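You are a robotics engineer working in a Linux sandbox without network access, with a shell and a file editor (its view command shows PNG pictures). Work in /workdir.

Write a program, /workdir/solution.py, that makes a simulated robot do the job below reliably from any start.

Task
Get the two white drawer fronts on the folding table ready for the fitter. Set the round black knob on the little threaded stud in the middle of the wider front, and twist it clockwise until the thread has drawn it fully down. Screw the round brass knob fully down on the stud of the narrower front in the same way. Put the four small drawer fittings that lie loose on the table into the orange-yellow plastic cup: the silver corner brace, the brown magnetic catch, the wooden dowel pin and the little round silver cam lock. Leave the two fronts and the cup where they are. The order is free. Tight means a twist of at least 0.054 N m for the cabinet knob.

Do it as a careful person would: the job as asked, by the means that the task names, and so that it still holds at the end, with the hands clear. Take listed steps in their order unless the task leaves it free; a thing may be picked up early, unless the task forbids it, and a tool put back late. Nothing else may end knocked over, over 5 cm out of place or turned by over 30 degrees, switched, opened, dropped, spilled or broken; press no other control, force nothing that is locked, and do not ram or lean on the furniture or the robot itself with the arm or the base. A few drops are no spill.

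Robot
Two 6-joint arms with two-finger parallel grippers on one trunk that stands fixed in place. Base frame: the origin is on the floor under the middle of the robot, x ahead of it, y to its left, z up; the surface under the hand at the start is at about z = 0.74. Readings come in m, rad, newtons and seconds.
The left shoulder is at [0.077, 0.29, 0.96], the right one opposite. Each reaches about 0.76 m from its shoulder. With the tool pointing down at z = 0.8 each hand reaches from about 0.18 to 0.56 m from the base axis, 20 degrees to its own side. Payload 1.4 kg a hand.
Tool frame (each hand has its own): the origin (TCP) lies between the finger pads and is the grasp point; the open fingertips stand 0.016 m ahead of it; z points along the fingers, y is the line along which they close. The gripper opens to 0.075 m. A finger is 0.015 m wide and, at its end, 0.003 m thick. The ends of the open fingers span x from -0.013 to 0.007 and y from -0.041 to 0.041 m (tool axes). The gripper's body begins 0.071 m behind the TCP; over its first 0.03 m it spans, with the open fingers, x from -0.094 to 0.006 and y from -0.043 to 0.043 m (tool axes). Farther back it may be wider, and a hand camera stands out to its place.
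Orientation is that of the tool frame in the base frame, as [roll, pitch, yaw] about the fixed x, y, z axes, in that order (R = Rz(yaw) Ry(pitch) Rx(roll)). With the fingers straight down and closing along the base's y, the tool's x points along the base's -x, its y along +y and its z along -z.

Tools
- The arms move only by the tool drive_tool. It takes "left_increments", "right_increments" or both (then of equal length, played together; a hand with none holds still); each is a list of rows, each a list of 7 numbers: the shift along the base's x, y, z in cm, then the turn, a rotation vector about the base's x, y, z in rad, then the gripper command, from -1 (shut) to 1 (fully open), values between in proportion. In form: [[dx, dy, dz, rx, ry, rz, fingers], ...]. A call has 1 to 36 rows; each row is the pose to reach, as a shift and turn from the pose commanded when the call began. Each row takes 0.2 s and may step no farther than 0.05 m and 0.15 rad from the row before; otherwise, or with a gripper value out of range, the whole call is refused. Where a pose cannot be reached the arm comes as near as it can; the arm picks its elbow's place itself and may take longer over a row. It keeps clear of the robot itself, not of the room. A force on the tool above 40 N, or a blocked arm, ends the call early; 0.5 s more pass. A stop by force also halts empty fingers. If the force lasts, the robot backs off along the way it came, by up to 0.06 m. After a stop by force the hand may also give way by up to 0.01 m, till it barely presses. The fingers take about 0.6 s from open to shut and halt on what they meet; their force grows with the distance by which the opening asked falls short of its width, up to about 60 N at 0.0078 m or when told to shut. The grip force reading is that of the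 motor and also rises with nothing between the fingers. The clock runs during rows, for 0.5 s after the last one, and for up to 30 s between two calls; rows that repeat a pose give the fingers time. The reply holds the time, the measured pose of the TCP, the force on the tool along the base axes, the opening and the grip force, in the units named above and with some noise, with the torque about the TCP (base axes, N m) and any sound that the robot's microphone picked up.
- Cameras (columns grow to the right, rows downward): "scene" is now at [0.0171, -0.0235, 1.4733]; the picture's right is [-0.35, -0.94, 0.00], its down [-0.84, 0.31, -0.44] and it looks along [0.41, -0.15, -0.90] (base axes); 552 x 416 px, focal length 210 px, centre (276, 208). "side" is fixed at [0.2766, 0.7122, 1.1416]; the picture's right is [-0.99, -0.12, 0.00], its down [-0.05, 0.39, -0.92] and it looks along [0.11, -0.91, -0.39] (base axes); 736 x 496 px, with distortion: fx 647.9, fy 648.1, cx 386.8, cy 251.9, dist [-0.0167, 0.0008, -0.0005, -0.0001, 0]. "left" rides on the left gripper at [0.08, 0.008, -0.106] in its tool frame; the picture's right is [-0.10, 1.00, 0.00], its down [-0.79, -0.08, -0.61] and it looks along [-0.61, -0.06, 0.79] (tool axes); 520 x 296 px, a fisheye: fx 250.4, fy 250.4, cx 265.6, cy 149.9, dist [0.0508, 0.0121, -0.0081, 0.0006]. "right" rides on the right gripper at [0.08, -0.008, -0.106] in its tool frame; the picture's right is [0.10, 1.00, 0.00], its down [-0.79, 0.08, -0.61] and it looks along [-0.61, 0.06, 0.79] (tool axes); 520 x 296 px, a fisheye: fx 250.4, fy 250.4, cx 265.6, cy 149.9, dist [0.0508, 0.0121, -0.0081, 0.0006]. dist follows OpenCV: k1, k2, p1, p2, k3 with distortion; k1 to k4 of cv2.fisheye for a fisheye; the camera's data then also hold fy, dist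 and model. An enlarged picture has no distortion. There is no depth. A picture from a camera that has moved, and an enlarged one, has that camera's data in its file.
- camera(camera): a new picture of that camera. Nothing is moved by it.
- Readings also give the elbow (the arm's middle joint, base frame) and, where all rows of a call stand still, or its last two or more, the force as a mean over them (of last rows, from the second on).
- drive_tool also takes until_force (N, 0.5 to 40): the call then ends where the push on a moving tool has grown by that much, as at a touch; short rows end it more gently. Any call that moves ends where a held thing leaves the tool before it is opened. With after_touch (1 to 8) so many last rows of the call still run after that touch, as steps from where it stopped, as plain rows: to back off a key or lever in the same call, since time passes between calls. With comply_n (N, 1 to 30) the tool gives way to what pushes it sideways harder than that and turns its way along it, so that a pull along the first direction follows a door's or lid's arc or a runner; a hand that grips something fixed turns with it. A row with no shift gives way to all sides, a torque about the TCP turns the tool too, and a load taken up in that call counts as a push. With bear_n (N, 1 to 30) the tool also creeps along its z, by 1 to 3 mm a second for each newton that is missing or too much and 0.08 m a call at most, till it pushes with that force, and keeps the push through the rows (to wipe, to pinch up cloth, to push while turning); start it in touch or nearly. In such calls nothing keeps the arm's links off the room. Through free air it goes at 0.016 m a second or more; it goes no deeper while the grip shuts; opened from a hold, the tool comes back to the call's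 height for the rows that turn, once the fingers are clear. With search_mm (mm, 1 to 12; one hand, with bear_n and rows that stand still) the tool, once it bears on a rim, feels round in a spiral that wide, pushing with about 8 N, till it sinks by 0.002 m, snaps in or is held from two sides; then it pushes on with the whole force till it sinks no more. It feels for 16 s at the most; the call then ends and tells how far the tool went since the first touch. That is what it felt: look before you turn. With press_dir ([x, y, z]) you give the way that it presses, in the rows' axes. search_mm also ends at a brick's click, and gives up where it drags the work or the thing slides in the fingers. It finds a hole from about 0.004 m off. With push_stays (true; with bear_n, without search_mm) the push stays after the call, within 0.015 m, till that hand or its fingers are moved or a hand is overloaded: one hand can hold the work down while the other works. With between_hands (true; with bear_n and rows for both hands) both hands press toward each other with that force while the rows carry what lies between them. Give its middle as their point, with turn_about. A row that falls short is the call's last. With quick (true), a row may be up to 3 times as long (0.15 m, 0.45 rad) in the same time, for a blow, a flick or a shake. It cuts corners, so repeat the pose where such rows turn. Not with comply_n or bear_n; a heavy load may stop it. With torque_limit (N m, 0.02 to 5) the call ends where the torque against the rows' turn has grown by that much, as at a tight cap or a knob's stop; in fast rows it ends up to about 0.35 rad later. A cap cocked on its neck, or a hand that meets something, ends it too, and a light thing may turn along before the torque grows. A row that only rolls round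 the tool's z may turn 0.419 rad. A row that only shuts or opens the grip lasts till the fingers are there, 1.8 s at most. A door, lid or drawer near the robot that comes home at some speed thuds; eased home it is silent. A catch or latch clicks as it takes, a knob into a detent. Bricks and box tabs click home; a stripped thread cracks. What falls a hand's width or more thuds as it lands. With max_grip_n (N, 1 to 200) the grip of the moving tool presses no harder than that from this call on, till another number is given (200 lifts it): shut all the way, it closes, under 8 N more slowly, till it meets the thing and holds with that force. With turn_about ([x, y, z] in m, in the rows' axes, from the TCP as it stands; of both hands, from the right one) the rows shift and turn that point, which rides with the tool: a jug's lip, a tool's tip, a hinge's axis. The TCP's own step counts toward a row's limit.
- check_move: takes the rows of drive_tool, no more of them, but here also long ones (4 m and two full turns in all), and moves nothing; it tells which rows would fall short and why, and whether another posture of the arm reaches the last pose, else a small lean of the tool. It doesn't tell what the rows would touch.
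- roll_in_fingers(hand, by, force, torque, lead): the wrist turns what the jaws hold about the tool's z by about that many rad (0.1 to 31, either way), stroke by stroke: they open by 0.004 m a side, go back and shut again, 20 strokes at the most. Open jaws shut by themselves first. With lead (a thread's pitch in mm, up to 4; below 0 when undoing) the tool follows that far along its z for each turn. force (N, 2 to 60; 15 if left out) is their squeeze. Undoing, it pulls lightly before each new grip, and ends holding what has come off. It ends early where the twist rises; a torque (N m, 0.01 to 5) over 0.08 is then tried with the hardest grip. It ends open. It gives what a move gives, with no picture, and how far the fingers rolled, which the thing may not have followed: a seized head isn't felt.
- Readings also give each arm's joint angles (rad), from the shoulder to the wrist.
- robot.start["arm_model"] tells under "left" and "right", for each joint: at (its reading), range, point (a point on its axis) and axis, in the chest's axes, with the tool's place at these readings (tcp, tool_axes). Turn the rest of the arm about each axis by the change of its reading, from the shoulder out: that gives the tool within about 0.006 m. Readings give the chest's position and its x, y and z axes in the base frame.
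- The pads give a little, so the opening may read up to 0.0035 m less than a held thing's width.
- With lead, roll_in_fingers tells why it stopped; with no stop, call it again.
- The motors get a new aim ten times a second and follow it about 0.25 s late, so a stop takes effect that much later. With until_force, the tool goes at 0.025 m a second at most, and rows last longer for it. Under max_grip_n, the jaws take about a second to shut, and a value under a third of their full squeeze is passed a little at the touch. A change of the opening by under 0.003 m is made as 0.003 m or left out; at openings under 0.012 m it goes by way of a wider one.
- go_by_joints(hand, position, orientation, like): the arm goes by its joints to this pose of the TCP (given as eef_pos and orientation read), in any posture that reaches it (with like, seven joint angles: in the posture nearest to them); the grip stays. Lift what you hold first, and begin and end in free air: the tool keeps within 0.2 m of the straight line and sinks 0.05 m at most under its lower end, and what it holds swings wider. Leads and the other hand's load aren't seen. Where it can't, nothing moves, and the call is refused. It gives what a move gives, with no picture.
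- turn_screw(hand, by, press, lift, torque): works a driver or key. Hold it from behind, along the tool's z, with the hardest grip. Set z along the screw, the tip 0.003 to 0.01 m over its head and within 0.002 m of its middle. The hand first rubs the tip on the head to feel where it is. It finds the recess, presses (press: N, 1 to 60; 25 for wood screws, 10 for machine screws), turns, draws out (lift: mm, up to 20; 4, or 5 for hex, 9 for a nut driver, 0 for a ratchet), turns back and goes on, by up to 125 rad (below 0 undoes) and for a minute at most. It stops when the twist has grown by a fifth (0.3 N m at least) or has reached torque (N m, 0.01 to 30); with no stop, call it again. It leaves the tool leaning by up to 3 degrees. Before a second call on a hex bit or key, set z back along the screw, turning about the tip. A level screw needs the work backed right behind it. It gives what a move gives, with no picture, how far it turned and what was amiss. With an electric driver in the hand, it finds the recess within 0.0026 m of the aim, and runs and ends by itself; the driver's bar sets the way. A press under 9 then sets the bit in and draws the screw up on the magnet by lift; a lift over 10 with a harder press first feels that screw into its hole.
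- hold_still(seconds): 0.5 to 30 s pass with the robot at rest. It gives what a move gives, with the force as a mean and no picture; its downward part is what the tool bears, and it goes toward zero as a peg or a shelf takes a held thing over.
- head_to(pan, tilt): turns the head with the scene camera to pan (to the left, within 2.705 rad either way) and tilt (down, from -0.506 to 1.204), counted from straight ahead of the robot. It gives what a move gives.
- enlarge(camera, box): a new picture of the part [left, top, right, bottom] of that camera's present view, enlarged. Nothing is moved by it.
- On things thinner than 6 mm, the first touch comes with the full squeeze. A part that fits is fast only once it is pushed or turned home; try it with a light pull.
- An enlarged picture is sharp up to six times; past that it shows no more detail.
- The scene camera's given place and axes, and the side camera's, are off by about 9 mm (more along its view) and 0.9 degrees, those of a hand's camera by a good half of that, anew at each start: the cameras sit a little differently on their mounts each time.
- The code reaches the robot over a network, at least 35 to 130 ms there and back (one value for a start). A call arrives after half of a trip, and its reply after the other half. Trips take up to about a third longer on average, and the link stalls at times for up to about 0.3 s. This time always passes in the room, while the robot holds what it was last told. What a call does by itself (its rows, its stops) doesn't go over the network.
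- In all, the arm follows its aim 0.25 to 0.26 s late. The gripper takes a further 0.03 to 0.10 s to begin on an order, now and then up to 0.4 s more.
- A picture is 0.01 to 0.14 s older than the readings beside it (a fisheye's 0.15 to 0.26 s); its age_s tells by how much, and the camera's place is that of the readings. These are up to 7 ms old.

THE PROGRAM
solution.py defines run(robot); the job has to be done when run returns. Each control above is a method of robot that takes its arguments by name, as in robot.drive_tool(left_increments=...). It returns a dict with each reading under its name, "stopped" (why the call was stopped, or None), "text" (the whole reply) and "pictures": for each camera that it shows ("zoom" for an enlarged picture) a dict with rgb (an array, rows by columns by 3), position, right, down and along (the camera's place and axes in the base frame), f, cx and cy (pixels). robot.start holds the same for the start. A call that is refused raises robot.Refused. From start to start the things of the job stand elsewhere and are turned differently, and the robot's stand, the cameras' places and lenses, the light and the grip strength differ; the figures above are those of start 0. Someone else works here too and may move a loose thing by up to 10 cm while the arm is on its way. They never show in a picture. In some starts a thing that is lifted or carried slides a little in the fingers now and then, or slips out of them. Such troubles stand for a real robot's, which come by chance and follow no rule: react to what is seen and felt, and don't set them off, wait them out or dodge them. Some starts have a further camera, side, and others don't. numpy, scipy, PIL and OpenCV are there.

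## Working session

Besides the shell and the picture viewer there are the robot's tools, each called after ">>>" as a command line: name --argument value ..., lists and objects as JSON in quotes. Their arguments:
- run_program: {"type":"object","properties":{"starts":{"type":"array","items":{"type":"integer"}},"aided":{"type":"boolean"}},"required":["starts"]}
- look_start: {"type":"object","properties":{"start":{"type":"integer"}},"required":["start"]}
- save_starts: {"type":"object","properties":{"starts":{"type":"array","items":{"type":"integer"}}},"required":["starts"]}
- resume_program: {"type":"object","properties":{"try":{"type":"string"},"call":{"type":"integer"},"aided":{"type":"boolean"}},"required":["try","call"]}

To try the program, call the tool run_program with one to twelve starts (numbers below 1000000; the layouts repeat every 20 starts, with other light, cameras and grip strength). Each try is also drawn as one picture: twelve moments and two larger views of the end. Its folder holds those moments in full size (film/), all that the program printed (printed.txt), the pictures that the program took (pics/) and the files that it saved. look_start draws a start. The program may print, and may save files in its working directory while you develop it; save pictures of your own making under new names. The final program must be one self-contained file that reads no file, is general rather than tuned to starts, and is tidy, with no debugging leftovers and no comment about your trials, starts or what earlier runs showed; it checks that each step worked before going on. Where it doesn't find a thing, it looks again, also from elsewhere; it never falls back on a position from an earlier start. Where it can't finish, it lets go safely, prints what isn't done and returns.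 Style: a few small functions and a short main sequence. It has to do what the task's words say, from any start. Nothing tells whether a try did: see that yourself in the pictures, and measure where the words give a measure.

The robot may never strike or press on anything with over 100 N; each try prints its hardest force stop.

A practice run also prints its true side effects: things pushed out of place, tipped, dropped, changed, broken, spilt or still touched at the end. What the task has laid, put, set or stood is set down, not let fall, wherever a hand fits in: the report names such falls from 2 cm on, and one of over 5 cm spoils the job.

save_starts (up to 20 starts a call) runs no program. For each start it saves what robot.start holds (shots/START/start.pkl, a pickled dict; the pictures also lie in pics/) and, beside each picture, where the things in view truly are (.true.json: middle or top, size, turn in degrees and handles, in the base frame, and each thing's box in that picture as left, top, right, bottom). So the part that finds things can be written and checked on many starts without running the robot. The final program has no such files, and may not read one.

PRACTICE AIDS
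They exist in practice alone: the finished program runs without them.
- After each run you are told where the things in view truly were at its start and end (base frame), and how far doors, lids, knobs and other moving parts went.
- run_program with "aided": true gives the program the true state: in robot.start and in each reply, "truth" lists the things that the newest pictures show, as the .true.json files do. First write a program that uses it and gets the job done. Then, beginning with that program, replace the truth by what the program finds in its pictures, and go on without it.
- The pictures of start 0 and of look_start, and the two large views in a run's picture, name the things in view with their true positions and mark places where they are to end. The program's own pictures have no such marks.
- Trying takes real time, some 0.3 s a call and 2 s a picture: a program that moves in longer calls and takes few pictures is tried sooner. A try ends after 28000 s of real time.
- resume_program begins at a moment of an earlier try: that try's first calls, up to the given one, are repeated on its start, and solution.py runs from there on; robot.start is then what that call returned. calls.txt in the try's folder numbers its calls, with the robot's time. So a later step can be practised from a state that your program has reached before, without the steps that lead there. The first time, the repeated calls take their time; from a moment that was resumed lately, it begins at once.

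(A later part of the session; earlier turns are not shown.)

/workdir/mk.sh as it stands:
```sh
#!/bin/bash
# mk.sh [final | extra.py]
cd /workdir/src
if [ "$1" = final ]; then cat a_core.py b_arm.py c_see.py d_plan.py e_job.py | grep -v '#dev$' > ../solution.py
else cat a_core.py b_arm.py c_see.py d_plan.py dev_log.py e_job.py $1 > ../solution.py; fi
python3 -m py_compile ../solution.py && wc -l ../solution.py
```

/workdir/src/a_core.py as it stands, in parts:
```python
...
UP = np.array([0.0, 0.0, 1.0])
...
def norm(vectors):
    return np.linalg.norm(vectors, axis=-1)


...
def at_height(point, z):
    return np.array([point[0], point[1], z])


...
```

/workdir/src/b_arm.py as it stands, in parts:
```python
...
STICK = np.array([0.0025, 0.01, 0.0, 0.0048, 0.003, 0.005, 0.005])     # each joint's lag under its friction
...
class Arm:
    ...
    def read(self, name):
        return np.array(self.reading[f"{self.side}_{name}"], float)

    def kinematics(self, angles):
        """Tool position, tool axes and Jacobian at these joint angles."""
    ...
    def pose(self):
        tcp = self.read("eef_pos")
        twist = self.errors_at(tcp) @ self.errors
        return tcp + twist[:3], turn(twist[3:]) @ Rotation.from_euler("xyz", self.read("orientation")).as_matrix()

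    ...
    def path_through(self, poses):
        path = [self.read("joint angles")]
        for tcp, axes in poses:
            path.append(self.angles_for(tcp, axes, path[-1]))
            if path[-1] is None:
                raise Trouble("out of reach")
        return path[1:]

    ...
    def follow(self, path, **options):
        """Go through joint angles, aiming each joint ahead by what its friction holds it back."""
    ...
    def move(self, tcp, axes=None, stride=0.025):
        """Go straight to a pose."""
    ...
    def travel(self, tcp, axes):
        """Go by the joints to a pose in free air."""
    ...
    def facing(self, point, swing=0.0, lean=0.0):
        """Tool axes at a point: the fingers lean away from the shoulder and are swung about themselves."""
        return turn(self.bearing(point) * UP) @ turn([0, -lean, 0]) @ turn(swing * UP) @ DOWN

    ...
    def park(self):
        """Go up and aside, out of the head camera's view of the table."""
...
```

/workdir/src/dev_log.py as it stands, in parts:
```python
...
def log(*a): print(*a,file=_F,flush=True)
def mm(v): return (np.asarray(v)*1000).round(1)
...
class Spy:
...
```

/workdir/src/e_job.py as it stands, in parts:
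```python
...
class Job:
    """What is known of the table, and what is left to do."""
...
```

```bash
cd /workdir && cat src/e_job.py
```

```text
# ---------------------------------------------------------------- the steps

def calibrate(arm, fronts):
    """Learn the arm's errors from views of both fronts, and the first time the camera's mount."""
    front, other = sorted(fronts, key=lambda front: norm(front.place - arm.foot))
    middle = at_height(front.place, FACE)
    short = middle + 0.14 * at_height(arm.foot - middle, 0)
    arm.errors, arm.doubt = np.zeros(len(DOUBT)), DOUBT
    arm.grip(FULL_OPENING)
    arm.travel(short + 0.16 * UP, arm.facing(middle, 0, 0.25))
    arm.learn_errors(front)
    if not arm.knows_mount:
        across = front.yaw + np.pi / 2 + np.pi * np.round((arm.bearing(middle) - front.yaw) / np.pi - 0.5)
        axes = turn(across * UP) @ DOWN
        arm.move(middle - axes @ [-0.04, 0, 0.055], axes)
        arm.learn_mount()
        log('mount', arm.side, mm(arm.mount))  #dev
        arm.doubt = DOUBT
    for height, swing, lean in ((0.11, 0.8, 0), (0.11, -0.8, 0), (0.1, 0, 0), (0.16, 0, 0.45)):
        arm.travel(short + height * UP, arm.facing(middle, swing, lean))
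        arm.learn_errors(front, reach=24)
    arm.view_from_afar(other.place)
    arm.learn_errors(other, (0.003, 0.03))
    arm.knows_mount = arm.calibrated = True


def touch_down(arm, tcp, axes, deepest):
    """Sink to a pose and on till the hand is held up. Gives how far above the pose that is."""
    for depth in np.arange(0.001, deepest, 0.003):
        arm.move(tcp - depth * UP, axes, stride=0.003)
        height = arm.pose()[0][2] - tcp[2]
        state(arm, f'  down {mm(depth)} {mm(height)}')  #dev
        if height + depth > 0.0017:
            arm.bear(0.002 - height - depth)
            return height
    raise Trouble("the hand has touched nothing")


def holds(grasp):
    return -0.005 < grasp.arm.read("width") - grasp.width < 0.004


def check_held(grasp):
    if not holds(grasp):
        raise Trouble("it is not in the fingers")


def close_on(grasp):
    grasp.arm.grip(0, max_grip_n=GRIP_FORCE)
    state(grasp.arm, '  gripped')  #dev
    check_held(grasp)


def let_go(arm, room):
    arm.load = None
    arm.grip(min(arm.read("width") + room, FULL_OPENING))


def pick_fitting(grasp, part):
    arm = grasp.arm
    arm.grip(grasp.opening)
    for height, go in ((HOVER, arm.travel), (0.03, arm.move)):
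        go(grasp.tcp + height * UP, grasp.axes)
        view = arm.look(LOOK_BOX)
        keep(part.name, view, arm.robot)  #dev
        seen = spot(view, part)
        grasp.tcp, part = grasp.tcp + seen.place - part.place, seen
    arm.settle(grasp.tcp + 0.016 * UP, grasp.axes, within=0.0015)
    height = touch_down(arm, grasp.tcp, grasp.axes, 0.016)
    if height > 0.014:
        raise Trouble("the fingertips do not get down beside it")
    sight = part.place + part.size * UP / 2 - view.place
    corners = part.to_world(np.array(list(product((-0.5, 0.5), (-0.5, 0.5), (0, 1)))) * part.size)
    grasp.corners, grasp.tcp = (corners - grasp.tcp) @ grasp.axes, grasp.tcp + sight * height / sight[2]
    log('  touch', mm(height), 'lean', dg(np.arccos(-grasp.axes[2, 2])), 'off', mm(grasp.tcp - arm.pose()[0]))  #dev
    keep('touch', view, arm.robot, height=height, q=arm.read('joint angles'))  #dev
    if norm(grasp.tcp - arm.pose()[0]) > 0.0035:
        arm.move(grasp.tcp + 0.008 * UP, grasp.axes)
        touch_down(arm, grasp.tcp, grasp.axes, 0.008)
    close_on(grasp)


def lower(arm, z):
    """Sink in short steps to a height, or till the hand or its load rests on something."""
    height, stalls = arm.pose()[0][2] - z, 0
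    while stalls < 5 and height > 0.002 + 0.005 * stalls:
        arm.bear(0.004)
        before, height = height, arm.pose()[0][2] - z
        stalls = stalls + 1 if before - height < 0.001 else 0
        state(arm, f'  in cup {mm(arm.pose()[0] - arm.goal)}')  #dev


def put_in_cup(job, name):
    grasp = job.take(name, "cup")
    arm, cup = grasp.arm, job.things["cup"]
    release = plan_release(grasp, cup, job.fronts)
    back = 0.1 * max(np.arccos(-release.axes[2, 2]) - 0.3, 0) * unit(arm.foot - release.tcp)
    arm.travel(arm.above(release.tcp + back, release.axes), release.axes)
    view = arm.look()
    keep('cup', view, arm.robot)  #dev
    check_held(grasp)
    place, _ = fit_round(view, spot(view, cup, 0.04, 0.25), np.eye(3), (0.01, 0.01, 0.006, 0, 0))
    release = plan_release(grasp, Thing("cup", place), job.fronts)
    log('  release lean', dg(np.arccos(-release.axes[2, 2])), 'low', mm((release.tcp + grasp.corners @ release.axes.T)[:, 2].min() - place[2]), 'cup', mm(place), mm(cup.place), 'room', mm(clearance(release.tcp + hand_points(grasp.width + RELEASE_ROOM) @ release.axes.T, [Thing('cup', place)])))  #dev
    arm.move(release.tcp + CUP_ENTRY * UP, release.axes)
    arm.settle(release.tcp + 0.045 * UP, release.axes, within=0.002)
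    arm.goal = release.tcp  #dev
    lower(arm, release.tcp[2])
    if (arm.pose()[0] + grasp.corners @ release.axes.T)[:, 2].min() > place[2] + 0.049:
        raise Trouble("the hand does not get into the cup")
    arm.look(); tell(arm.robot, place, '  ')  #dev
    let_go(arm, RELEASE_ROOM)
    arm.move(release.tcp + CUP_ENTRY * UP, release.axes)
    arm.rise()


def see_knob(arm, knob, reach=0.006):
    """The foot of a standing knob just under the hand."""
    view = arm.look(NEAR_BOX)
    keep(knob.name, view, arm.robot)  #dev
    return fit_round(view, spot(view, knob, reach, 0.3), np.eye(3), (0.005, 0.005, 0.004, 0.008, 0.008))[0]


def pick_knob(grasp, knob):
    arm = grasp.arm
    arm.grip(grasp.opening)
    arm.travel(grasp.tcp + HOVER * UP, grasp.axes)
    knob = spot(arm.look(LOOK_BOX), knob)
    arm.move(knob.place + 0.05 * UP, grasp.axes)
    knob.place = see_knob(arm, knob)
    arm.settle(knob.place + KNOB_GRIP * UP, grasp.axes)
    grasp.tcp = see_knob(arm, knob) + KNOB_GRIP * UP
    if norm(grasp.tcp - arm.pose()[0]) > 0.001:
        arm.settle(grasp.tcp, grasp.axes)
    close_on(grasp)


def twist(arm, pivot, angle, lead=LEAD, step=0.08, **options):
    """Turn the hand about an upright axis, clockwise if the angle is above 0. Gives how far it has turned."""
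    tcp, axes = arm.pose()
    angles = angle * np.append(np.linspace(0, 1, int(abs(angle) / step) + 2)[1:], 1)
    arm.follow(arm.path_through([(pivot + turn(-a * UP) @ (tcp - pivot) - a * lead * UP, turn(-a * UP) @ axes)
                                 for a in angles]), **options)
    short = turn_vector(arm.pose()[1] @ axes.T @ turn(angle * UP))[2]
    return angle - (short if short > -1 else short + 2 * np.pi)


def held_knob(grasp, name, view):
    """The foot and the upright axis of the knob in the fingers."""
    check_held(grasp)
    tcp, axes = grasp.arm.pose()
    knob = spot(view, Thing(name, tcp + axes @ [0, 0, KNOB_GRIP]), 0.007, 0.3)
    foot, knob_axes = fit_round(view, knob, axes @ DOWN, (0.004, 0.002, 0.004, 0.015, 0.1))
    log('  in hand', mm((foot - tcp) @ axes), dg((axes.T @ knob_axes)[:2, 2]), 'tcp', mm(tcp))  #dev
    return foot, knob_axes[:, 2]


def set_on_stud(grasp, name, front, swing):
    """Stand the held knob upright on its stud. Gives the stud's place."""
    arm, above = grasp.arm, at_height(front.place, FACE + 0.075)
    arm.travel(above, arm.facing(above, swing))
    stud = arm.learn_errors(front, LOOSE).place + front.size * UP
    arm.settle(stud + 0.062 * UP, arm.facing(stud, swing), within=0.001)
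    view = arm.look(NEAR_BOX)
    keep('stud', view, arm.robot, pose=arm.pose())  #dev
    tell(arm.robot, stud, f'  stud {mm(stud)}')  #dev
    stud = spot(view, Thing("stud", stud), 0.004, 0.2).place
    foot, upright = held_knob(grasp, name, view)
    for _ in range(3):
        tcp, axes = arm.pose()
        righting = turn(np.cross(upright, UP))
        tcp, axes = stud + STUD_HEIGHT * UP + righting @ (tcp - foot), righting @ axes
        arm.settle(tcp + 0.005 * UP, axes, within=0.0004)
        foot, upright = held_knob(grasp, name, arm.look(NEAR_BOX))
        tell(arm.robot, stud, f'  over {mm(foot - stud)}')  #dev
        if norm((foot - stud)[:2]) < 0.0015:
            touch_down(arm, tcp, axes, 0.008)
            check_held(grasp)
            return stud
    raise Trouble("the knob does not stay over the stud")


def see_on_stud(arm, name, front):
    """The front, the foot of the knob on its stud and the gap between them."""
    front = arm.learn_errors(front, LOOSE)
    foot = see_knob(arm, Thing(name, at_height(front.place, FACE + STUD_HEIGHT / 2)), 0.012)
    gap = foot[2] - front.place[2] - front.size[2]
    tell(arm.robot, foot, f'  gap {mm(gap)} foot {mm(foot)} front {mm(front.place)} {dg(front.yaw)}')  #dev
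    return Thing(front.name, at_height(foot, TABLE), front.yaw), foot, gap


def swing_back(arm, swing):
    """Let the knob go and swing the hand back round it."""
    arm.grip(KNOB_OPENING)
    tcp, axes = arm.pose()
    back = arm.facing(tcp).T @ axes
    twist(arm, tcp, np.arctan2(-back[1, 0], back[0, 0]) - swing, lead=0, step=0.12)


def tighten(arm, front, foot, room):
    """Turn in small steps till the front begins to turn along: that takes about three times the twist asked.

    Gives whether it did, and how far the hand has turned."""
    before, turned = arm.learn_errors(front, LOOSE).yaw, 0.0
    for _ in range(int(room / FINE_TURN)):
        turned += twist(arm, foot, FINE_TURN)
        along = before - arm.learn_errors(front, LOOSE).yaw
        tell(arm.robot, foot, f'    fine {turned:.2f} along {dg(along)} T {arm.read("wrist_torque")} F {arm.read("force")}')  #dev
        if along > 0.022 or arm.read("wrist_torque")[2] > MOST_TORQUE:
            return True, turned
    return False, turned


def run_down(job, arm, name, swings):
    """Turn the knob on its stud, stroke by stroke, till it is seated and tight."""
    front, stroke = job.things[FRONT_OF[name]], swings[0] - swings[1] - 0.05
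    for _ in range(int(18 / stroke) + 2):
        swing_back(arm, swings[0])
        front, foot, gap = see_on_stud(arm, name, front)
        log('  to turn', round(job.to_turn[name], 2), round(gap / LEAD, 2))  #dev
        if gap < job.to_turn[name] * LEAD - 0.0035:
            del job.to_turn[name]
            raise Trouble("the thread has not taken")
        to_turn = np.clip(job.to_turn[name], gap / LEAD - 1.8, gap / LEAD + 1.5)
        grasp = Grasp(arm, foot + KNOB_GRIP * UP, arm.facing(foot, swings[0]), SIZES[name][1], KNOB_OPENING)
        arm.settle(grasp.tcp, grasp.axes, within=0.0007)
        close_on(grasp)
        arm.bear(PRESS)
        turned = twist(arm, foot, min(stroke, to_turn - 0.15), torque_limit=0.05) if to_turn > 0.25 else 0
        job.to_turn[name], tight = to_turn - turned, False
        state(arm, f'  stroke {turned:.2f}')  #dev
        if turned < stroke - 0.1 and job.to_turn[name] < 1.5:
            tight, turned = tighten(arm, front, foot, min(stroke - turned, 1.0))
            job.to_turn[name] -= turned
        arm.bear(-PRESS)
        if tight:
            arm.grip(KNOB_OPENING)
            front, _, gap = see_on_stud(arm, name, front)
            if gap < 0.003:
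                return
    raise Trouble("the knob does not get tight")


def screw_on(job, name):
    front = job.things[FRONT_OF[name]]
    stud = at_height(front.place, FACE)
    if name in job.to_turn and norm((job.things[name].place - stud)[:2]) < 0.02:
        arm = job.ready(min(job.arms, key=lambda arm: norm(stud - arm.foot)))
        swings = swing_range(arm, stud)
        arm.grip(KNOB_OPENING)
        for height, go in ((0.1, arm.travel), (0.055, arm.move)):
            go(stud + height * UP, arm.facing(stud, swings[0]))
    else:
        grasp = job.take(name, front.name)
        arm, swings = grasp.arm, swing_range(grasp.arm, stud)
        log('  swings', swings)  #dev
        stud = set_on_stud(grasp, name, front, swings[0])
        arm.bear(PRESS)
        arm.load, job.to_turn[name] = None, STUD_HEIGHT / LEAD
        arm.look(NEAR_BOX); tell(arm.robot, stud, '  pressed'); state(arm, '  pressed')  #dev
        job.to_turn[name] -= twist(arm, stud, swings[0] - swings[1] - 0.1)
        arm.look(NEAR_BOX); tell(arm.robot, stud, '  turned'); state(arm, '  turned')  #dev
        arm.bear(-PRESS)
    run_down(job, arm, name, swings)
    arm.rise()


def withdraw(arm):
    """Put back what the hand still holds, open it and take it out of the way."""
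    grasp = arm.load
    with suppress(Trouble, arm.robot.Refused):
        if grasp and holds(grasp):
            arm.rise()
            arm.travel(grasp.tcp + HOVER * UP, grasp.axes)
            arm.move(grasp.tcp + 0.025 * UP, grasp.axes)
            touch_down(arm, grasp.tcp, grasp.axes, 0.01)
    with suppress(Trouble, arm.robot.Refused):
        let_go(arm, 0.016)
        arm.park()
    arm.calibrated = False


class Job:
    """What is known of the table, and what is left to do."""

    def __init__(self, robot):
        self.robot, self.arms = robot, [Arm(robot, "left"), Arm(robot, "right")]
        self.to_do, self.failures = [*FITTINGS, *FRONT_OF], Counter()
        self.things, self.fronts = {}, []
        self.to_turn = {}                  # for each knob on its stud, how far it should still turn
        self.rivals = {}                   # for each name, what else looked a little like it
        self.doubts = []                   # (thing, penalty) for what was tried in vain or cannot be the real one

    def at_hand(self):
        """What is in sight and not done, in order; what has failed twice waits for the others."""
        names = [name for name in (*FITTINGS, *FRONT_OF) if name in self.things and self.failures[name] < 5]
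        return sorted(names, key=lambda name: self.failures[name] // 2)

    def ready(self, arm):
        """Get the other arm out of the way, and this one calibrated."""
        for other in self.arms:
            if other is not arm:
                other.park()
        if not arm.calibrated:
            calibrate(arm, self.fronts)
        return arm

    def take(self, name, goal):
        """Pick a thing up with the arm that best takes it to a goal. Gives the grasp."""
        thing = self.things[name]
        grasp = plan_grasp(self.arms, thing, self.things[goal].place, self.things)
        if not grasp.arm.calibrated:
            self.ready(grasp.arm)
            return self.take(name, goal)
        log('  grasp', grasp.arm.side, mm(grasp.tcp), 'z', dg(grasp.axes[:2, 2]), 'y', dg(grasp.axes[:, 1]), mm(grasp.opening))  #dev
        self.ready(grasp.arm)
        self.doubts.append((thing, 0.15))
        (pick_fitting if name in FITTINGS else pick_knob)(grasp, thing)
        self.doubts[-1:] = [(rival, 0.3) for rival in self.rivals.pop(name, [])]
        grasp.arm.load = grasp
        grasp.arm.rise()
        check_held(grasp)
        return grasp

    def search(self, views, name, spots):
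        """Add a loose thing to the known ones, if these views show it."""
        found = []
        for score, thing in candidates(views, name, spots, 0.05, 8):
            thing = resting(best_view(views, thing.place), thing, self.fronts)
            penalties = [penalty for other, penalty in self.doubts if other.name == name and thing.overlaps(other)]
            in_reach = name == "cup" or any(norm((thing.place - arm.foot)[:2]) < 0.7 for arm in self.arms)
            if in_reach and not any(map(thing.overlaps, self.things.values())):
                found.append((score - sum(penalties), thing))
        log('  found', name, [(round(s, 2), *mm(t.place).round().tolist(), dg(t.yaw).item()) for s, t in sorted(found, key=lambda p: -p[0])[:3]])  #dev
        score, best = max(found, key=lambda pair: pair[0], default=(0, None))
        if score > (0.42 if name in (*self.to_do, "cup") else SURE_SCORES[name]):
            self.things[name] = best
            self.rivals[name] = [thing for _, thing in found if not thing.overlaps(best)]

    def survey(self, pan):
        """Find with the head camera what is on the table, and so also that the fittings done have left it."""
        for arm in self.arms:
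            arm.park()
        self.fronts, tiles, middle = head_views(self.robot, pan)
        self.things = {front.name: front for front in self.fronts}
        for name in ("cup", *FRONT_OF, "catch", "brace", "dowel", "cam lock"):
            if name not in FRONT_OF or name in self.to_do:
                self.search(tiles, name, grid(middle, 0.09, (7, 9)))
        for name in set(self.to_turn).intersection(self.to_do).difference(self.things):
            self.things[name] = Thing(name, at_height(self.things[FRONT_OF[name]].place, FACE))
        if "cup" not in self.things:
            raise Trouble("the cup is not in sight")

    def look_closer(self):
        """Look for what is missing with the hand cameras, over the cup and the fronts."""
        for arm, thing in product(self.arms, (self.things["cup"], *self.fronts)):
            missing = [name for name in self.to_do if name not in self.things]
            if missing:
                self.ready(arm).view_from_afar(thing.place)
                view = arm.look()
                keep('closer', view, arm.robot)  #dev
                for name in missing:
                    self.search([view], name, grid(thing.place, 0.09, (5, 5)))


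def run(robot):
    robot = Spy(robot); t0 = time.time()  #dev
    job = Job(robot)
    for pan in (0, 0, 0.15, -0.15) * 3:
        name = "survey"
        try:
            job.survey(pan)
            job.look_closer()
            if not job.at_hand() and set(job.to_do) <= set(job.things):
                break
            for name in job.at_hand():
                log('==', name, robot.n, round(time.time() - t0), max(a.reading['time'] for a in job.arms))  #dev
                (put_in_cup if name in FITTINGS else screw_on)(job, name)
                job.to_do = [other for other in job.to_do if other != name]
                del job.things[name]
        except (Trouble, robot.Refused) as trouble:
            print(f"{name}: {trouble}")
            log('TROUBLE', name, trouble, robot.n)  #dev
            job.failures[name] += 1
            for arm in job.arms:
                withdraw(arm)
        finally:  #dev
            dump(robot)  #dev
    for arm in job.arms:
        withdraw(arm)
    print(f"Not done: {', '.join(job.to_do)}." if job.to_do else "Done.")
    log('END', job.to_do, round(time.time() - t0))  #dev
```

```bash
cd /workdir && for s in 64 72; do echo "== $s"; grep -n -B14 "does not stay" runs/012_start$s/dev.txt | cut -c1-220 | head -50; done; diff src_old3/c_see.py src/c_see.py; cat t_stud.py; cat ld.py
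```

```text
== 64
239-   round brass knob [-0.4  0.4  0.7] [ 0.1 -0.2] 1.0
240-  in hand [-0.3  0.9 29.3] [ 0.2 -0.1] tcp [444.2  43.5 823.8]
241-   spot brass knob 0.52 [-0.2  0.8] 0.0
242-   round brass knob [-0.7  0.4  0.9] [ 0.1 -0.1] 1.0
243-  in hand [ 0.   0.9 29.1] [ 0.1 -0.1] tcp [439.7  45.4 798.4]
244-  over [-3.7  1.8  9.3] # 414 [('small ', [0.45, 0.04, 0.749], 90.0, 0, 0.74), ('cabine', [0.446, 0.042, 0.784], 120.0, 0, 0.769)]
245-   spot brass knob 0.54 [-1.2  1.3] 0.0
246-   round brass knob [-0.8 -0.7  0.9] [ 0.2 -0.1] 1.0
247-  in hand [-0.   0.9 29. ] [ 0.1 -0.2] tcp [444.4  41.9 804.7]
248-  over [ 1.7 -1.8 15.6] # 421 [('small ', [0.45, 0.04, 0.749], 90.0, 0, 0.74), ('cabine', [0.451, 0.038, 0.79], 120.0, 1, 0.775)]
249-   spot brass knob 0.53 [-0.2  0.8] 0.0
250-   round brass knob [-0.6  0.1  1. ] [ 0.  -0.1] 1.0
251-  in hand [-0.1  0.6 29. ] [ 0.1 -0. ] tcp [441.   44.  799.7]
252-  over [-2.   0.5 10.6] # 428 [('small ', [0.45, 0.04, 0.749], 90.0, 0, 0.74), ('cabine', [0.447, 0.04, 0.785], 120.0, 0, 0.771)]
253:TROUBLE brass knob the knob does not stay over the stud 428
== 72
191-   round black knob [-0.6  0.4  1. ] [ 0.2 -0.4] 1.0
192-  in hand [-2.3 -0.4 29. ] [ 0.4 -0.2] tcp [ 522.1 -113.7  820.7]
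193-   spot black knob 0.54 [-2.1  2.6] 0.0
194-   round black knob [-1.3 -0.4  0.8] [ 0.2 -0.4] 1.0
195-  in hand [-2.2 -0.1 29.2] [ 0.4 -0.2] tcp [ 520.7 -116.9  799.9]
196-  over [-2.3 -1.5 11.5] # 328 [('deep d', [0.51, -0.11, 0.749], 90.0, 0, 0.74), ('cabine', [0.509, -0.111, 0.785], 87.0, 1, 0.771)]
197-   spot black knob 0.53 [-0.8  3.6] 0.0
198-   round black knob [-1.4  0.8  1.1] [ 0.2 -0.3] 1.0
199-  in hand [-2.2 -0.6 28.9] [ 0.3 -0.2] tcp [ 524.  -114.7  802.6]
200-  over [ 1.8  1.2 14.5] # 335 [('deep d', [0.51, -0.11, 0.749], 90.0, 0, 0.74), ('cabine', [0.512, -0.109, 0.788], 87.0, 0, 0.774)]
201-   spot black knob 0.53 [-2.1  2.6] 0.0
202-   round black knob [-1.2 -0.8  0.7] [ 0.2 -0.3] 1.0
203-  in hand [-2.2 -0.5 29.3] [ 0.3 -0.2] tcp [ 524.6 -114.5  802.8]
204-  over [ 2.2  1.4 14.4] # 342 [('deep d', [0.51, -0.11, 0.749], 90.0, 0, 0.74), ('cabine', [0.513, -0.109, 0.788], 87.0, 0, 0.774)]
205:TROUBLE black knob the knob does not stay over the stud 342
13c13
< # Convex pieces, from the lowest to the highest.
---
> # The convex pieces of each thing as it stands.
18c18,19
<           "black knob": [lathe((8, 0), (6, 5)), lathe((11.7, 16.5), (15.5, 18.8), (15.5, 25), (11.7, 27.5))],
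---
>           "black knob": [lathe((7.8, 0), (5.7, 4)), lathe((5.7, 4), (5.7, 14)),
>                          lathe((5.7, 14), (15.5, 19), (15.5, 25), (11.7, 27.5))],
23a25
> FALLEN = {"brace": (90, -90), "cam lock": (90,), **dict.fromkeys(FRONT_OF, (68, 102, 180))}    # tilts after a fall
32a35,45
> def frame(thing):
>     """Origin and axes of a thing's shape."""
>     axes = turn(thing.yaw * UP) @ turn([thing.tilt, 0, 0])
>     lowest = (np.vstack(SHAPES[thing.name]) @ axes[2]).min() if thing.tilt else 0
>     return thing.place - at_height(axes[:, 2] * SIZES[thing.name][2] / 2, lowest), axes
> 
> 
> def yaw_step(thing):
>     return np.radians(15 if thing.tilt else YAW_STEPS.get(thing.name, 0))
> 
> 
94c107,108
<     pieces = SHAPES[thing.name]
---
>     origin, axes = frame(thing)
>     pieces = sorted(SHAPES[thing.name], key=lambda piece: round(piece.mean(0) @ axes[2], 4))
98c112
<         pixels, normals, _ = outline(view, [thing.to_world(piece) for piece in layer])
---
>         pixels, normals, _ = outline(view, [piece @ axes.T + origin for piece in layer])
139c153
< def candidates(views, name, spots, reach, count=1):
---
> def candidates(views, name, spots, reach, count=1, tilt=0.0):
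141,145c155,160
<     step = np.radians(YAW_STEPS.get(name, 0))
<     yaws = np.arange(0, np.pi * (2 if name == "brace" else 1), step) if step else [0]
<     found = [match(best_view(views, spot), Thing(name, spot), reach, yaws) for spot in spots]
<     found.sort(key=lambda pair: -pair[0])
<     stretch = 1.6 if SIZES[name][0] > 2.4 * SIZES[name][1] else 1.0
---
>     things = [Thing(name, spot, 0.0, tilt) for spot in spots]
>     step, (length, breadth, _) = yaw_step(things[0]), things[0].size
>     yaws = np.arange(0, np.pi * (2 if name == "brace" or tilt else 1), step) if step else [0]
>     found = sorted((match(best_view(views, thing.place), thing, reach, yaws) for thing in things),
>                    key=lambda pair: -pair[0])
>     stretch = 1.6 if length > 2.4 * breadth else 1.0
157c172
<     score, seen = refine([view], thing, reach, np.radians(YAW_STEPS.get(thing.name, 0)))
---
>     score, seen = refine([view], thing, reach, yaw_step(thing))
from ld import *
ims=[];L=[];S=[]
import ld; ld.log=lambda *a: S.append(a)
for run in sorted(glob.glob('runs/01[01]_*')):
    D=load(run); est=[np.array([float(x) for x in l.split('[')[1].split(']')[0].split()])/1000 for l in open(run+'/dev.txt') if l.startswith('  stud')]
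    for d,stud0 in zip([d for d in D if d['tag']=='stud'],est):
        v=d['v']; tcp,axes=d['pose']; S.clear()
        near=[t for t in d['truth'] if norm(np.array(t['centre'][:2])-tcp[:2])<0.035]
        tr=[t for t in near if 'knob' in t['name']][0]; fr=[t for t in near if 'front' in t['name']][0]
        name='brass knob' if 'small' in fr['name'] else 'black knob'
        knob = spot(v, Thing(name, tcp + axes @ [0, 0, KNOB_GRIP]), 0.007, 0.3)
        foot,ka=fit_round(v, knob, axes @ DOWN, (0.004, 0.002, 0.004, 0.015, 0.1))
        st=spot(v,Thing('stud',stud0),0.004,0.3).place
        true=np.array(fr['centre'][:2])-tr['centre'][:2]; c=foot+ka@[0,0,.0145]
        print(run[5:],name[:5],'tilt',dg(ka[:2,2]),tr['tilt'],'share',S[1][-1],'stud',S[2][2],'err',mm((st-c)[:2]-true),'unrefined',mm((stud0-c)[:2]-true),'dz',mm(foot[2]-tr['foot_top_z'][0]))
        if norm((st-c)[:2]-true)>0.0013 or S[2][2]<0.5:
            im=cv2.resize(bgr(v),None,fx=4,fy=4,interpolation=cv2.INTER_CUBIC)
            px,_,_=outline(v,[p+st for p in SHAPES['stud']])
            for p in px[::3]: cv2.circle(im,tuple(int(x) for x in (p+.5)*4),1,(0,0,255),-1)
            u=(v.pixels(st+[0,0,.004])*4).astype(int); ims.append(im[u[1]-100:u[1]+100,u[0]-100:u[0]+100]); L.append(run[-2:]+name[:5])
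mont(ims[:24],6,'/tmp/m.png',L); print(len(ims))
import pickle,glob,os
from mont import mont
for f in ('a_core','b_arm','c_see','d_plan'):
    if os.path.exists(f'/workdir/src/{f}.py'): exec(compile(open(f'/workdir/src/{f}.py').read(),f,'exec'))
def log(*a): pass
def keep(*a,**k): pass
def mm(v): return (np.asarray(v)*1000).round(1)
def dg(v): return np.degrees(v).round(1)
np.set_printoptions(suppress=True,precision=3,linewidth=200)
def load(run):
    out=[]
    for d in pickle.load(open(f'{run}/data.pkl','rb')):
        v=View.__new__(View); v.rgb=cv2.imdecode(d['png'],1).astype(np.float32); v.free=cv2.imdecode(d['free'],0)
        v.f,v.centre,v.place,v.axes=d['f'],d['centre'],d['place'],d['axes']; d['v']=v; out.append(d)
    return out
def bgr(v): return np.ascontiguousarray(np.clip(v.rgb if hasattr(v,'rgb') else v,0,255)[...,::-1].astype(np.uint8))
def crop(v,P,r,size=130):
    u=v.pixels(P); k=r*v.f/norm(P-v.place); return cv2.resize(cv2.getRectSubPix(bgr(v),(int(2*k),int(2*k)),tuple(map(float,u))),(size,size),interpolation=cv2.INTER_CUBIC)
NOM={'wide front':(.41,-.16),'narrow front':(.4,.14),'cup':(.56,-.01),'catch':(.54,-.13),'brace':(.54,-.2),'dowel':(.53,.11),'cam lock':(.53,.18),'black knob':(.27,-.1),'brass knob':(.27,.08)}
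OFF={11:(.1,.05),12:(.1,.05),4:(.05,-.1),14:(.05,-.1),16:(-.05,-.1),19:(-.05,-.1),1:(.05,.05),7:(0,-.1),10:(0,-.05),13:(.05,-.05),17:(.05,-.05),15:(.05,0)}
def world(run):
    o=OFF.get(int(run.split('start')[1])%20,(0,0))
    return {n:Thing(n,at_height(np.add(p,o),TABLE),np.pi/2*('front' in n)) for n,p in NOM.items()}
def tiles_of(run,D):
    if '/006_' in run:
        W=world(run); tw,_,_=fit_fronts(D[0]['v'],[W['wide front'],W['narrow front']],(0.02,0.03),(1e-4,1e-4),24)
        vs=[d['v'] for d in D[1:5]]
        for v in vs: v.nudge(tw)
        return vs
    return [d['v'] for d in D if d['tag']=='tile'][:4]
def tint_at(v,P,r=2):
    usual = np.median(tints(np.log(v.rgb[::8, ::8] + 10))[v.free[::8, ::8] > 0], 0)
    u=v.pixels(P).round().astype(int)
    return np.median(tints(np.log(v.rgb[u[1]-r:u[1]+r+1,u[0]-r:u[0]+r+1]+10)).reshape(-1,3),0)-usual
```

```bash
cd /workdir && cat t_fall.py; cat src/dev_drop.py; ls -la runs/012_start*/data.pkl runs/013_start*/data.pkl; nproc; free -g
```

```text
from ld import *
import time
TN={'cam lock':'cam lock','catch':'magnetic catch','brace':'corner brace','black knob':'cabinet knob','brass knob':'cabinet knob'}
for run in sorted(glob.glob('runs/013_*')):
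    D=load(run); T=[d for d in D if d['tag']=='tile'][-4:]; tiles=[d['v'] for d in T]; W=world(run); print(run)
    tr={(t['name'],tuple(t['centre'])):t for d in T for t in d['truth']}.values()
    middle=(W['wide front'].place+W['narrow front'].place)/2+[.04,0,0]
    print('   truth',[(t['name'][:7],mm(t['centre'][:2]).round().tolist(),t['tilt']) for t in tr if t['name'] in('cam lock','corner brace','cabinet knob')])
    for n in FALLEN:
        t0=time.time(); f=[]
        for tilt in (0,*FALLEN[n]): f+=candidates(tiles,n,grid(middle,0.09,(7,9)),0.05,3,np.radians(tilt))
        f.sort(key=lambda p:-p[0])
        print(f'  {n:10}',' '.join(f"{s:.2f}({t.place[0]*1000:.0f},{t.place[1]*1000:.0f},t{np.degrees(t.tilt):.0f})" for s,t in f[:7]),f'{time.time()-t0:.0f}s')
def run(robot):
    robot=Spy(robot); job=Job(robot); rng=np.random.default_rng(int(abs(robot.start['left_eef_pos'][0])*1e5))
    names={v:k for k,v in TRUE.items()}
    def true(name):
        if 'knob' in name:
            return min([t for t in robot.seen if 'knob' in t['name']],key=lambda t:norm(np.array(t['centre'][:2])-home[name][:2]),default=None)
        return next((t for t in robot.seen if t['name']==names[name]),None)
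    try:
        job.survey(0); home={n:t.place for n,t in job.things.items()}
        off=job.things['wide front'].place-at_height(robot.truth['deep drawer front']['centre'],TABLE)
        for name in ('cam lock','brass knob','catch','brace','black knob'):
            try:
                g=job.take(name,'cup' if name in FITTINGS else FRONT_OF[name]); arm=g.arm
                h=rng.uniform(0.04,0.1); arm.move(g.tcp+h*UP,g.axes); arm.load=None; arm.grip(0.07); robot.hold_still(seconds=2)
                arm.move(g.tcp+HOVER*UP,g.axes); arm.look(); t=true(name); log('DROP',name,round(h,3),t)
                if t:
                    p=at_height(t['centre'],TABLE)+off; lean=np.arccos(-g.axes[2,2])
                    for hh,sw in ((HOVER,0),(0.04,0.7)):
                        A=arm.facing(p,sw,lean); arm.travel(p+(hh+0.02)*UP,A); keep('fallen '+name,arm.look(LOOK_BOX),robot,off=off)
                arm.rise()
            except Trouble as e:
                log('TROUBLE',name,e)
                for a in job.arms: withdraw(a)
        for a in job.arms: a.park()
        head_views(robot,0)
        for t in robot.truth.values(): log('END',t)
    finally:
        DATA[:]=[d for d in DATA if d['tag'].startswith(('fallen','tile','wide'))]; dump(robot)
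-rw-r--r-- 1 agent agent 34195140 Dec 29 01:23 runs/012_start62/data.pkl
-rw-r--r-- 1 agent agent 37491089 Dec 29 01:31 runs/012_start64/data.pkl
-rw-r--r-- 1 agent agent 35088521 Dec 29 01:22 runs/012_start65/data.pkl
-rw-r--r-- 1 agent agent 25781616 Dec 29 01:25 runs/012_start67/data.pkl
-rw-r--r-- 1 agent agent 35974649 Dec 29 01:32 runs/012_start68/data.pkl
-rw-r--r-- 1 agent agent 27572871 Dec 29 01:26 runs/012_start71/data.pkl
-rw-r--r-- 1 agent agent 25321803 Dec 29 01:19 runs/012_start75/data.pkl
-rw-r--r-- 1 agent agent 24154849 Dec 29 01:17 runs/012_start76/data.pkl
-rw-r--r-- 1 agent agent  6108391 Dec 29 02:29 runs/013_start0/data.pkl
-rw-r--r-- 1 agent agent  2930204 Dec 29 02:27 runs/013_start10/data.pkl
-rw-r--r-- 1 agent agent  4923821 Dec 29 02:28 runs/013_start15/data.pkl
-rw-r--r-- 1 agent agent  6944415 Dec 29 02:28 runs/013_start16/data.pkl
-rw-r--r-- 1 agent agent  3074169 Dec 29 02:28 runs/013_start2/data.pkl
-rw-r--r-- 1 agent agent  5634849 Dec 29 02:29 runs/013_start3/data.pkl
-rw-r--r-- 1 agent agent  6182898 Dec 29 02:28 runs/013_start5/data.pkl
-rw-r--r-- 1 agent agent  4965636 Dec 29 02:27 runs/013_start7/data.pkl
2
               total        used        free      shared  buff/cache   available
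Mem:               3           0           3           0           0           3
Swap:              0           0           0
```

```bash
cd /workdir && cat > src/dev_settle.py <<'EOF'
def run(robot):
    robot=Spy(robot); job=Job(robot); rng=np.random.default_rng(5)
    V={'A':(0.006,(0.6,1,1,0.6,0.3,0.1,0,0)),
       'B':(0.012,(0.6,1,1,0.6,0.3,0.1,0,0)),
       'C':(0.012,(0.5,1,1,0.9,0.75,0.55,0.35,0.2,0.1,0.03,0,0)),
       'D':(0.006,(0.5,1,1,0.9,0.75,0.55,0.35,0.2,0.1,0.03,0,0))}
    for arm,other in (job.arms,job.arms[::-1]):
        other.park()
        for dist,ang,sw in ((0.47,0.55,1.2),(0.485,0.35,0.8),(0.37,0.4,1.5)):
            p=at_height(arm.foot+dist*np.array([np.cos(ang),-np.sign(arm.foot[1])*np.sin(ang),0]),0.815); A=arm.facing(p,sw)
            for k,(extra,shares) in V.items():
                try:
                    arm.travel(p+0.02*UP,A); arm.move(p,A)
                    goal=arm.path_through([(p,A)])[0]
                    rising = np.linalg.pinv(arm.kinematics(goal)[2])[:, 2]
                    back = np.where(rising < -0.15, -1, 1) * (STICK + extra) * (STICK > 0)
                    E=[];Q=[]
                    for _ in range(5):
                        arm.follow([goal+s*back for s in shares]); E.append(norm(arm.pose()[0]-p)); Q.append((arm.read('joint angles')-goal)[[1,3]])
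                    log(arm.side,dist,k,mm(E),'j1,j3',mm(Q).T.tolist(),np.sign(back)[[1,3]])
                except Trouble as e: log('TROUBLE',e)
        arm.park()
EOF
./mk.sh dev_settle.py
```

```text
1272 ../solution.py
```

>>> run_program --starts '[64,72]' --aided true

```text
start 64: the program ran to its end; ended at 403 s after 173 calls; force stops 0; side effects: none; picture: runs/014_start64/film.png
truly, at the start (base frame, m): deep drawer front middle [0.46, -0.26, 0.749], turned 90.0 degrees; small drawer front middle [0.45, 0.04, 0.749], turned 90.0 degrees; corner brace middle [0.59, -0.3, 0.746], turned 0.0 degrees; parts cup middle [0.61, -0.11, 0.77], turned 0.0 degrees; magnetic catch middle [0.59, -0.23, 0.746], turned 0.0 degrees; dowel pin middle [0.58, 0.01, 0.745], turned 0.0 degrees; cam lock middle [0.58, 0.08, 0.746], turned 0.0 degrees; cabinet knob middle [0.32, -0.2, 0.754], turned 0.0 degrees; cabinet knob middle [0.32, -0.02, 0.754], turned 0.0 degrees
truly, at the end (base frame, m): deep drawer front middle [0.46, -0.26, 0.749], turned 90.0 degrees; small drawer front middle [0.45, 0.04, 0.749], turned 90.0 degrees; corner brace middle [0.59, -0.3, 0.746], turned 0.0 degrees; parts cup middle [0.61, -0.109, 0.77], turned 1.0 degrees; magnetic catch middle [0.59, -0.23, 0.746], turned 0.0 degrees; dowel pin middle [0.58, 0.01, 0.745], turned 0.0 degrees; cam lock middle [0.58, 0.08, 0.746], turned 0.0 degrees; cabinet knob middle [0.32, -0.2, 0.754], turned 0.0 degrees

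start 72: the program ran to its end; ended at 404 s after 173 calls; force stops 0; side effects: none; picture: runs/014_start72/film.png
truly, at the start (base frame, m): deep drawer front middle [0.51, -0.11, 0.749], turned 90.0 degrees; small drawer front middle [0.5, 0.19, 0.749], turned 90.0 degrees; corner brace middle [0.64, -0.15, 0.746], turned 0.0 degrees; parts cup middle [0.66, 0.04, 0.77], turned 0.0 degrees; magnetic catch middle [0.64, -0.08, 0.746], turned 0.0 degrees; dowel pin middle [0.63, 0.16, 0.745], turned 0.0 degrees; cam lock middle [0.63, 0.23, 0.746], turned 0.0 degrees; cabinet knob middle [0.37, 0.13, 0.754], turned 0.0 degrees; cabinet knob middle [0.37, -0.05, 0.754], turned 0.0 degrees
truly, at the end (base frame, m): deep drawer front middle [0.51, -0.11, 0.749], turned 90.0 degrees; small drawer front middle [0.5, 0.19, 0.749], turned 90.0 degrees; corner brace middle [0.64, -0.15, 0.746], turned 0.0 degrees; parts cup middle [0.66, 0.04, 0.77], turned 0.0 degrees; magnetic catch middle [0.64, -0.08, 0.746], turned 0.0 degrees; dowel pin middle [0.63, 0.16, 0.745], turned 0.0 degrees; cam lock middle [0.63, 0.23, 0.746], turned 0.0 degrees; cabinet knob middle [0.37, 0.13, 0.754], turned 0.0 degrees
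```

```bash
cd /workdir; cat runs/014_start64/dev.txt runs/014_start72/dev.txt | cut -c1-200
```

```text
left 0.47 A [2.2 1.9 2.  1.2 2.3] j1,j3 [[10.2, 2.2, -1.8, 5.2, -4.8], [-11.3, -4.3, 3.7, -4.3, 2.7]] [-1. -1.]
left 0.47 B [0.8 0.3 1.6 2.5 1.3] j1,j3 [[0.2, 0.2, -1.8, 3.2, 0.2], [-1.3, 2.7, 3.7, 3.7, -4.3]] [-1. -1.]
left 0.47 C [0.6 1.5 2.8 2.5 1.7] j1,j3 [[-4.9, -11.9, 9.1, 0.1, -4.9], [7.8, 15.8, -3.2, -8.2, 5.8]] [-1. -1.]
left 0.47 D [1.6 1.8 2.3 0.9 1.3] j1,j3 [[-3.9, -1.9, 2.1, 2.1, -1.9], [3.8, 10.8, -11.2, -4.2, -1.2]] [-1. -1.]
left 0.485 A [1.6 0.8 1.1 3.2 0.8] j1,j3 [[4.2, -6.8, 4.2, -9.8, 0.2], [-8.7, 10.3, -4.7, 7.3, 0.3]] [-1. -1.]
left 0.485 B [0.9 2.9 1.6 2.2 1.5] j1,j3 [[-15.3, -7.3, 5.7, -1.3, 8.7], [32.1, 1.1, -10.9, 1.1, -14.9]] [-1. -1.]
left 0.485 C [3.8 2.5 3.  3.3 2.5] j1,j3 [[20.7, -10.3, -0.3, -0.3, 10.7], [-24.8, 27.2, -10.8, 9.2, -28.8]] [-1. -1.]
left 0.485 D [1.1 2.5 3.8 4.  1.7] j1,j3 [[1.7, 5.7, -10.3, 10.7, 6.7], [-3.8, -17.8, 8.2, -3.8, -5.8]] [-1. -1.]
left 0.37 A [2.9 1.8 1.1 1.5 2. ] j1,j3 [[0.6, -4.4, 2.6, -4.4, -2.4], [4.2, 2.2, 0.2, 5.2, -1.8]] [-1. -1.]
left 0.37 B [2.7 1.5 1.2 0.7 1.5] j1,j3 [[4.7, -4.3, -2.3, 2.7, -1.3], [-6.8, 5.2, 5.2, -2.8, 5.2]] [-1. -1.]
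left 0.37 C [1.  0.7 1.3 1.3 1.2] j1,j3 [[-1.4, 2.6, 0.6, -1.4, -2.4], [4.2, -1.8, -6.8, 5.2, 0.2]] [-1. -1.]
left 0.37 D [0.9 1.9 2.  2.  1.8] j1,j3 [[-6.3, 5.7, 2.7, -4.3, -1.3], [5.1, -2.9, 2.1, 2.1, -2.9]] [-1. -1.]
right 0.47 A [2.8 1.5 3.3 1.6 4. ] j1,j3 [[5.1, 2.1, -3.9, -1.9, 0.1], [2.7, -3.3, 14.7, -1.3, -13.3]] [-1. -1.]
right 0.47 B [4.8 2.2 2.1 3.3 1.8] j1,j3 [[-6.8, -1.8, 0.2, -4.8, -8.8], [-6.6, 0.4, -6.6, 19.4, 10.4]] [-1. -1.]
right 0.47 C [5.3 1.4 0.8 1.5 3.1] j1,j3 [[0.1, 2.1, 7.1, -4.9, 0.1], [17.7, -4.3, -11.3, 7.7, -8.3]] [-1. -1.]
right 0.47 D [2.3 1.4 2.1 2.  3.1] j1,j3 [[-1.9, -4.9, 3.1, 0.1, 0.1], [14.7, 7.7, -13.3, -4.3, 10.7]] [-1. -1.]
right 0.485 A [3.  6.5 5.2 2.2 1.2] j1,j3 [[-8.1, -5.1, -1.1, -1.1, -0.1], [3.5, 33.5, -17.5, -6.5, -3.5]] [-1. -1.]
right 0.485 B [2.  2.1 1.6 1.2 1.3] j1,j3 [[-12.3, 12.7, -7.3, -14.3, 6.7], [21.9, -17.1, 7.9, 24.9, -17.1]] [-1. -1.]
right 0.485 C [2.8 6.2 5.9 1.2 4.2] j1,j3 [[-2.7, 18.3, -16.7, 11.3, -9.7], [-4.1, -9.1, 7.9, -19.1, 32.9]] [-1. -1.]
right 0.485 D [3.1 3.  5.9 5.9 1.9] j1,j3 [[6.0, 11.0, -15.0, 2.0, 21.0], [3.4, -8.6, 8.4, 17.4, -32.6]] [-1. -1.]
right 0.37 A [2.2 1.8 2.2 1.6 2.8] j1,j3 [[-1.2, 4.8, -1.2, -6.2, 5.8], [4.1, -2.9, -4.9, 5.1, 4.1]] [-1. -1.]
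right 0.37 B [2.4 3.  3.  1.9 3.5] j1,j3 [[-1.2, 12.8, -9.2, 5.8, -4.2], [-4.9, -4.9, 4.1, -1.9, -2.9]] [-1. -1.]
right 0.37 C [1.7 2.  2.2 1.4 1.7] j1,j3 [[-1.2, -1.2, 0.8, -8.2, 9.8], [9.1, -4.9, 2.1, 5.1, -9.9]] [-1. -1.]
right 0.37 D [1.  1.6 0.8 1.9 1.4] j1,j3 [[-1.2, 0.8, 0.8, 4.8, -2.2], [-2.9, 4.1, -2.9, 2.1, 0.1]] [-1. -1.]
left 0.47 A [1.4 3.6 1.2 1.3 2.1] j1,j3 [[2.9, -0.1, -0.1, -0.1, 1.9], [-8.6, 14.4, -4.6, 3.4, -10.6]] [-1. -1.]
left 0.47 B [1.4 1.3 1.6 2.  2.8] j1,j3 [[-4.0, -2.0, 5.0, -11.0, 7.0], [2.2, -1.8, -3.8, 12.2, -3.8]] [-1. -1.]
left 0.47 C [0.1 2.5 1.  1.6 0.9] j1,j3 [[-4.0, -2.0, -0.0, -2.0, -2.0], [3.3, 12.3, 2.3, -1.7, 2.3]] [-1. -1.]
left 0.47 D [1.9 0.8 0.7 3.2 1.2] j1,j3 [[-8.9, 3.1, 5.1, 0.1, 2.1], [21.1, -3.9, -11.9, 12.1, -8.9]] [-1. -1.]
left 0.485 A [10.2  1.4  0.7  1.   1.7] j1,j3 [[14.4, -4.6, 7.4, -14.6, 0.4], [13.1, 2.1, -14.9, 25.1, -2.9]] [-1. -1.]
left 0.485 B [3.3 2.2 2.4 1.7 0.9] j1,j3 [[9.6, -4.4, -4.4, -6.4, 2.6], [-8.3, 0.7, 15.7, 13.7, -6.3]] [-1. -1.]
left 0.485 C [0.8 0.7 1.7 0.8 1.4] j1,j3 [[-2.5, -4.5, 11.5, -7.5, 4.5], [6.8, 8.8, -15.2, 13.8, -6.2]] [-1. -1.]
left 0.485 D [1.6 0.6 0.7 2.4 3. ] j1,j3 [[6.8, 4.8, -7.2, 4.8, -6.2], [-5.8, -8.8, 17.2, 1.2, -3.8]] [-1. -1.]
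left 0.37 A [0.7 0.5 0.7 1.4 2.1] j1,j3 [[-2.7, 0.3, 0.3, 4.3, -2.7], [4.0, -0.0, -2.0, -2.0, -3.0]] [-1. -1.]
left 0.37 B [0.8 1.  1.7 1.4 1.1] j1,j3 [[-2.7, -1.7, -1.7, 0.3, 2.3], [5.0, 7.0, -2.0, -5.0, -0.0]] [-1. -1.]
left 0.37 C [1.4 3.6 1.9 2.1 0.6] j1,j3 [[0.3, 2.3, -1.7, -1.7, 0.3], [-2.0, 9.0, -3.0, -3.0, -2.0]] [-1. -1.]
left 0.37 D [0.9 1.1 1.3 1.  1. ] j1,j3 [[-1.7, 4.3, -4.7, 4.3, -4.7], [-2.0, -2.0, 7.0, -3.0, 4.0]] [-1. -1.]
right 0.47 A [2.2 1.  2.2 2.5 1.4] j1,j3 [[3.3, 2.3, 2.3, 0.3, 2.3], [3.3, -1.7, -8.7, 7.3, -4.7]] [-1. -1.]
right 0.47 B [0.8 2.2 0.8 1.8 1.2] j1,j3 [[2.4, -4.6, 5.4, -3.6, 7.4], [2.1, 0.1, -8.9, 8.1, -6.9]] [-1. -1.]
right 0.47 C [5.6 1.5 1.7 1.8 3. ] j1,j3 [[-11.6, -3.6, 3.4, -3.6, 0.4], [2.1, 3.1, 0.1, 0.1, -6.9]] [-1. -1.]
right 0.47 D [2.7 2.1 2.4 3.7 2.2] j1,j3 [[-11.4, 2.6, 2.6, -3.4, -1.4], [30.7, -0.3, 4.7, -4.3, -4.3]] [-1. -1.]
right 0.485 A [ 5.8  4.1  1.3 10.6  2.2] j1,j3 [[2.3, -0.7, 4.3, -0.7, 6.3], [4.8, -7.2, -7.2, 20.8, -18.2]] [-1. -1.]
right 0.485 B [16.5  3.3  3.3  4.2  2. ] j1,j3 [[2.3, 4.3, 4.3, -2.7, -4.7], [32.7, -18.3, -7.3, -2.3, 7.7]] [-1. -1.]
right 0.485 C [11.5  4.3  4.   8.2  5.3] j1,j3 [[-13.7, -2.7, -2.7, 23.3, -13.7], [29.1, 2.1, -6.9, -15.9, 7.1]] [-1. -1.]
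right 0.485 D [9.3 5.8 6.7 5.3 2.4] j1,j3 [[-7.6, 7.4, -7.6, -0.6, 0.4], [14.8, -0.2, -9.2, 7.8, -9.2]] [-1. -1.]
right 0.37 A [1.5 0.6 1.9 2.3 3.3] j1,j3 [[4.8, 0.8, 2.8, -6.2, 5.8], [-3.2, -0.2, 1.8, 1.8, -2.2]] [-1. -1.]
right 0.37 B [1.5 0.8 1.3 0.8 0.7] j1,j3 [[-8.3, 4.7, -1.3, 2.7, -2.3], [9.0, -5.0, -2.0, -0.0, -0.0]] [-1. -1.]
right 0.37 C [1.8 2.5 2.6 0.9 1.5] j1,j3 [[2.8, 2.8, -1.2, 0.8, -2.2], [-0.1, 4.9, -5.1, -0.1, -2.1]] [-1. -1.]
right 0.37 D [1.7 1.2 1.2 4.2 2.9] j1,j3 [[-4.3, 2.7, -2.3, 7.7, -6.3], [1.9, -0.1, -0.1, 3.9, -2.1]] [-1. -1.]
```

```bash
cd /workdir && grep -h "^  over" runs/012_start*/dev.txt | cut -c1-32 | tr '\n' ' ' | fold -w 200; echo; sed -n 20,24p runs/014_start64/calls.txt | cut -c1-900
```

```text
  over [-0.9  1.2 13.6] # 341 [(   over [ 0.5  1.4 13.6] # 491 [(   over [ 0.4  0.7 13.1] # 244 [(   over [ 0.8  0.  14.7] # 363 [(   over [ 1.   0.8 13.3] # 304 [(   over [-3.7  1.8  9.3] # 414 [(   
over [ 1.7 -1.8 15.6] # 421 [(   over [-2.   0.5 10.6] # 428 [(   over [-0.2 -1.1 13.4] # 498 [(   over [ 0.2  1.7 13.7] # 245 [(   over [-0.2 -0.2 12.9] # 251 [(   over [ 1.3  0.3 13.9] # 446 [(   ov
er [ 0.2  0.1 13.9] # 254 [(   over [ 0.3  0.9 11.6] # 382 [(   over [-0.8  0.5 11. ] # 295 [(   over [ 0.6  0.4 12.7] # 490 [(   over [-0.5  0.4 12.5] # 249 [(   over [-0.3  0.4 12.7] # 509 [(   over
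 [-2.3 -1.5 11.5] # 328 [(   over [ 1.8  1.2 14.5] # 335 [(   over [ 2.2  1.4 14.4] # 342 [(   over [ 1.5 -0.2 12.7] # 434 [(   over [-0.3 -0.5 13.5] # 441 [(   over [-1.1 -0.6 10.7] # 555 [(   over [
-0.6 -0.4 11.7] # 317 [(   over [-1.1  1.5 11.8] # 437 [(   over [ 0.1  0.1 12.4] # 444 [(   over [ 0.3 -0.  14.6] # 259 [(   over [-0.5 -0.6 12.7] # 375 [(   over [ 0.2 -0.1 12.5] # 237 [(   over [ 0
.3 -0.2 14.5] # 350 [(   over [-1.3 -0.7 11.2] # 399 [( 
20 43.7 s drive_tool
21 46.6 s drive_tool
22 49.6 s drive_tool
23 51.0 s drive_tool
24 52.4 s drive_tool
```

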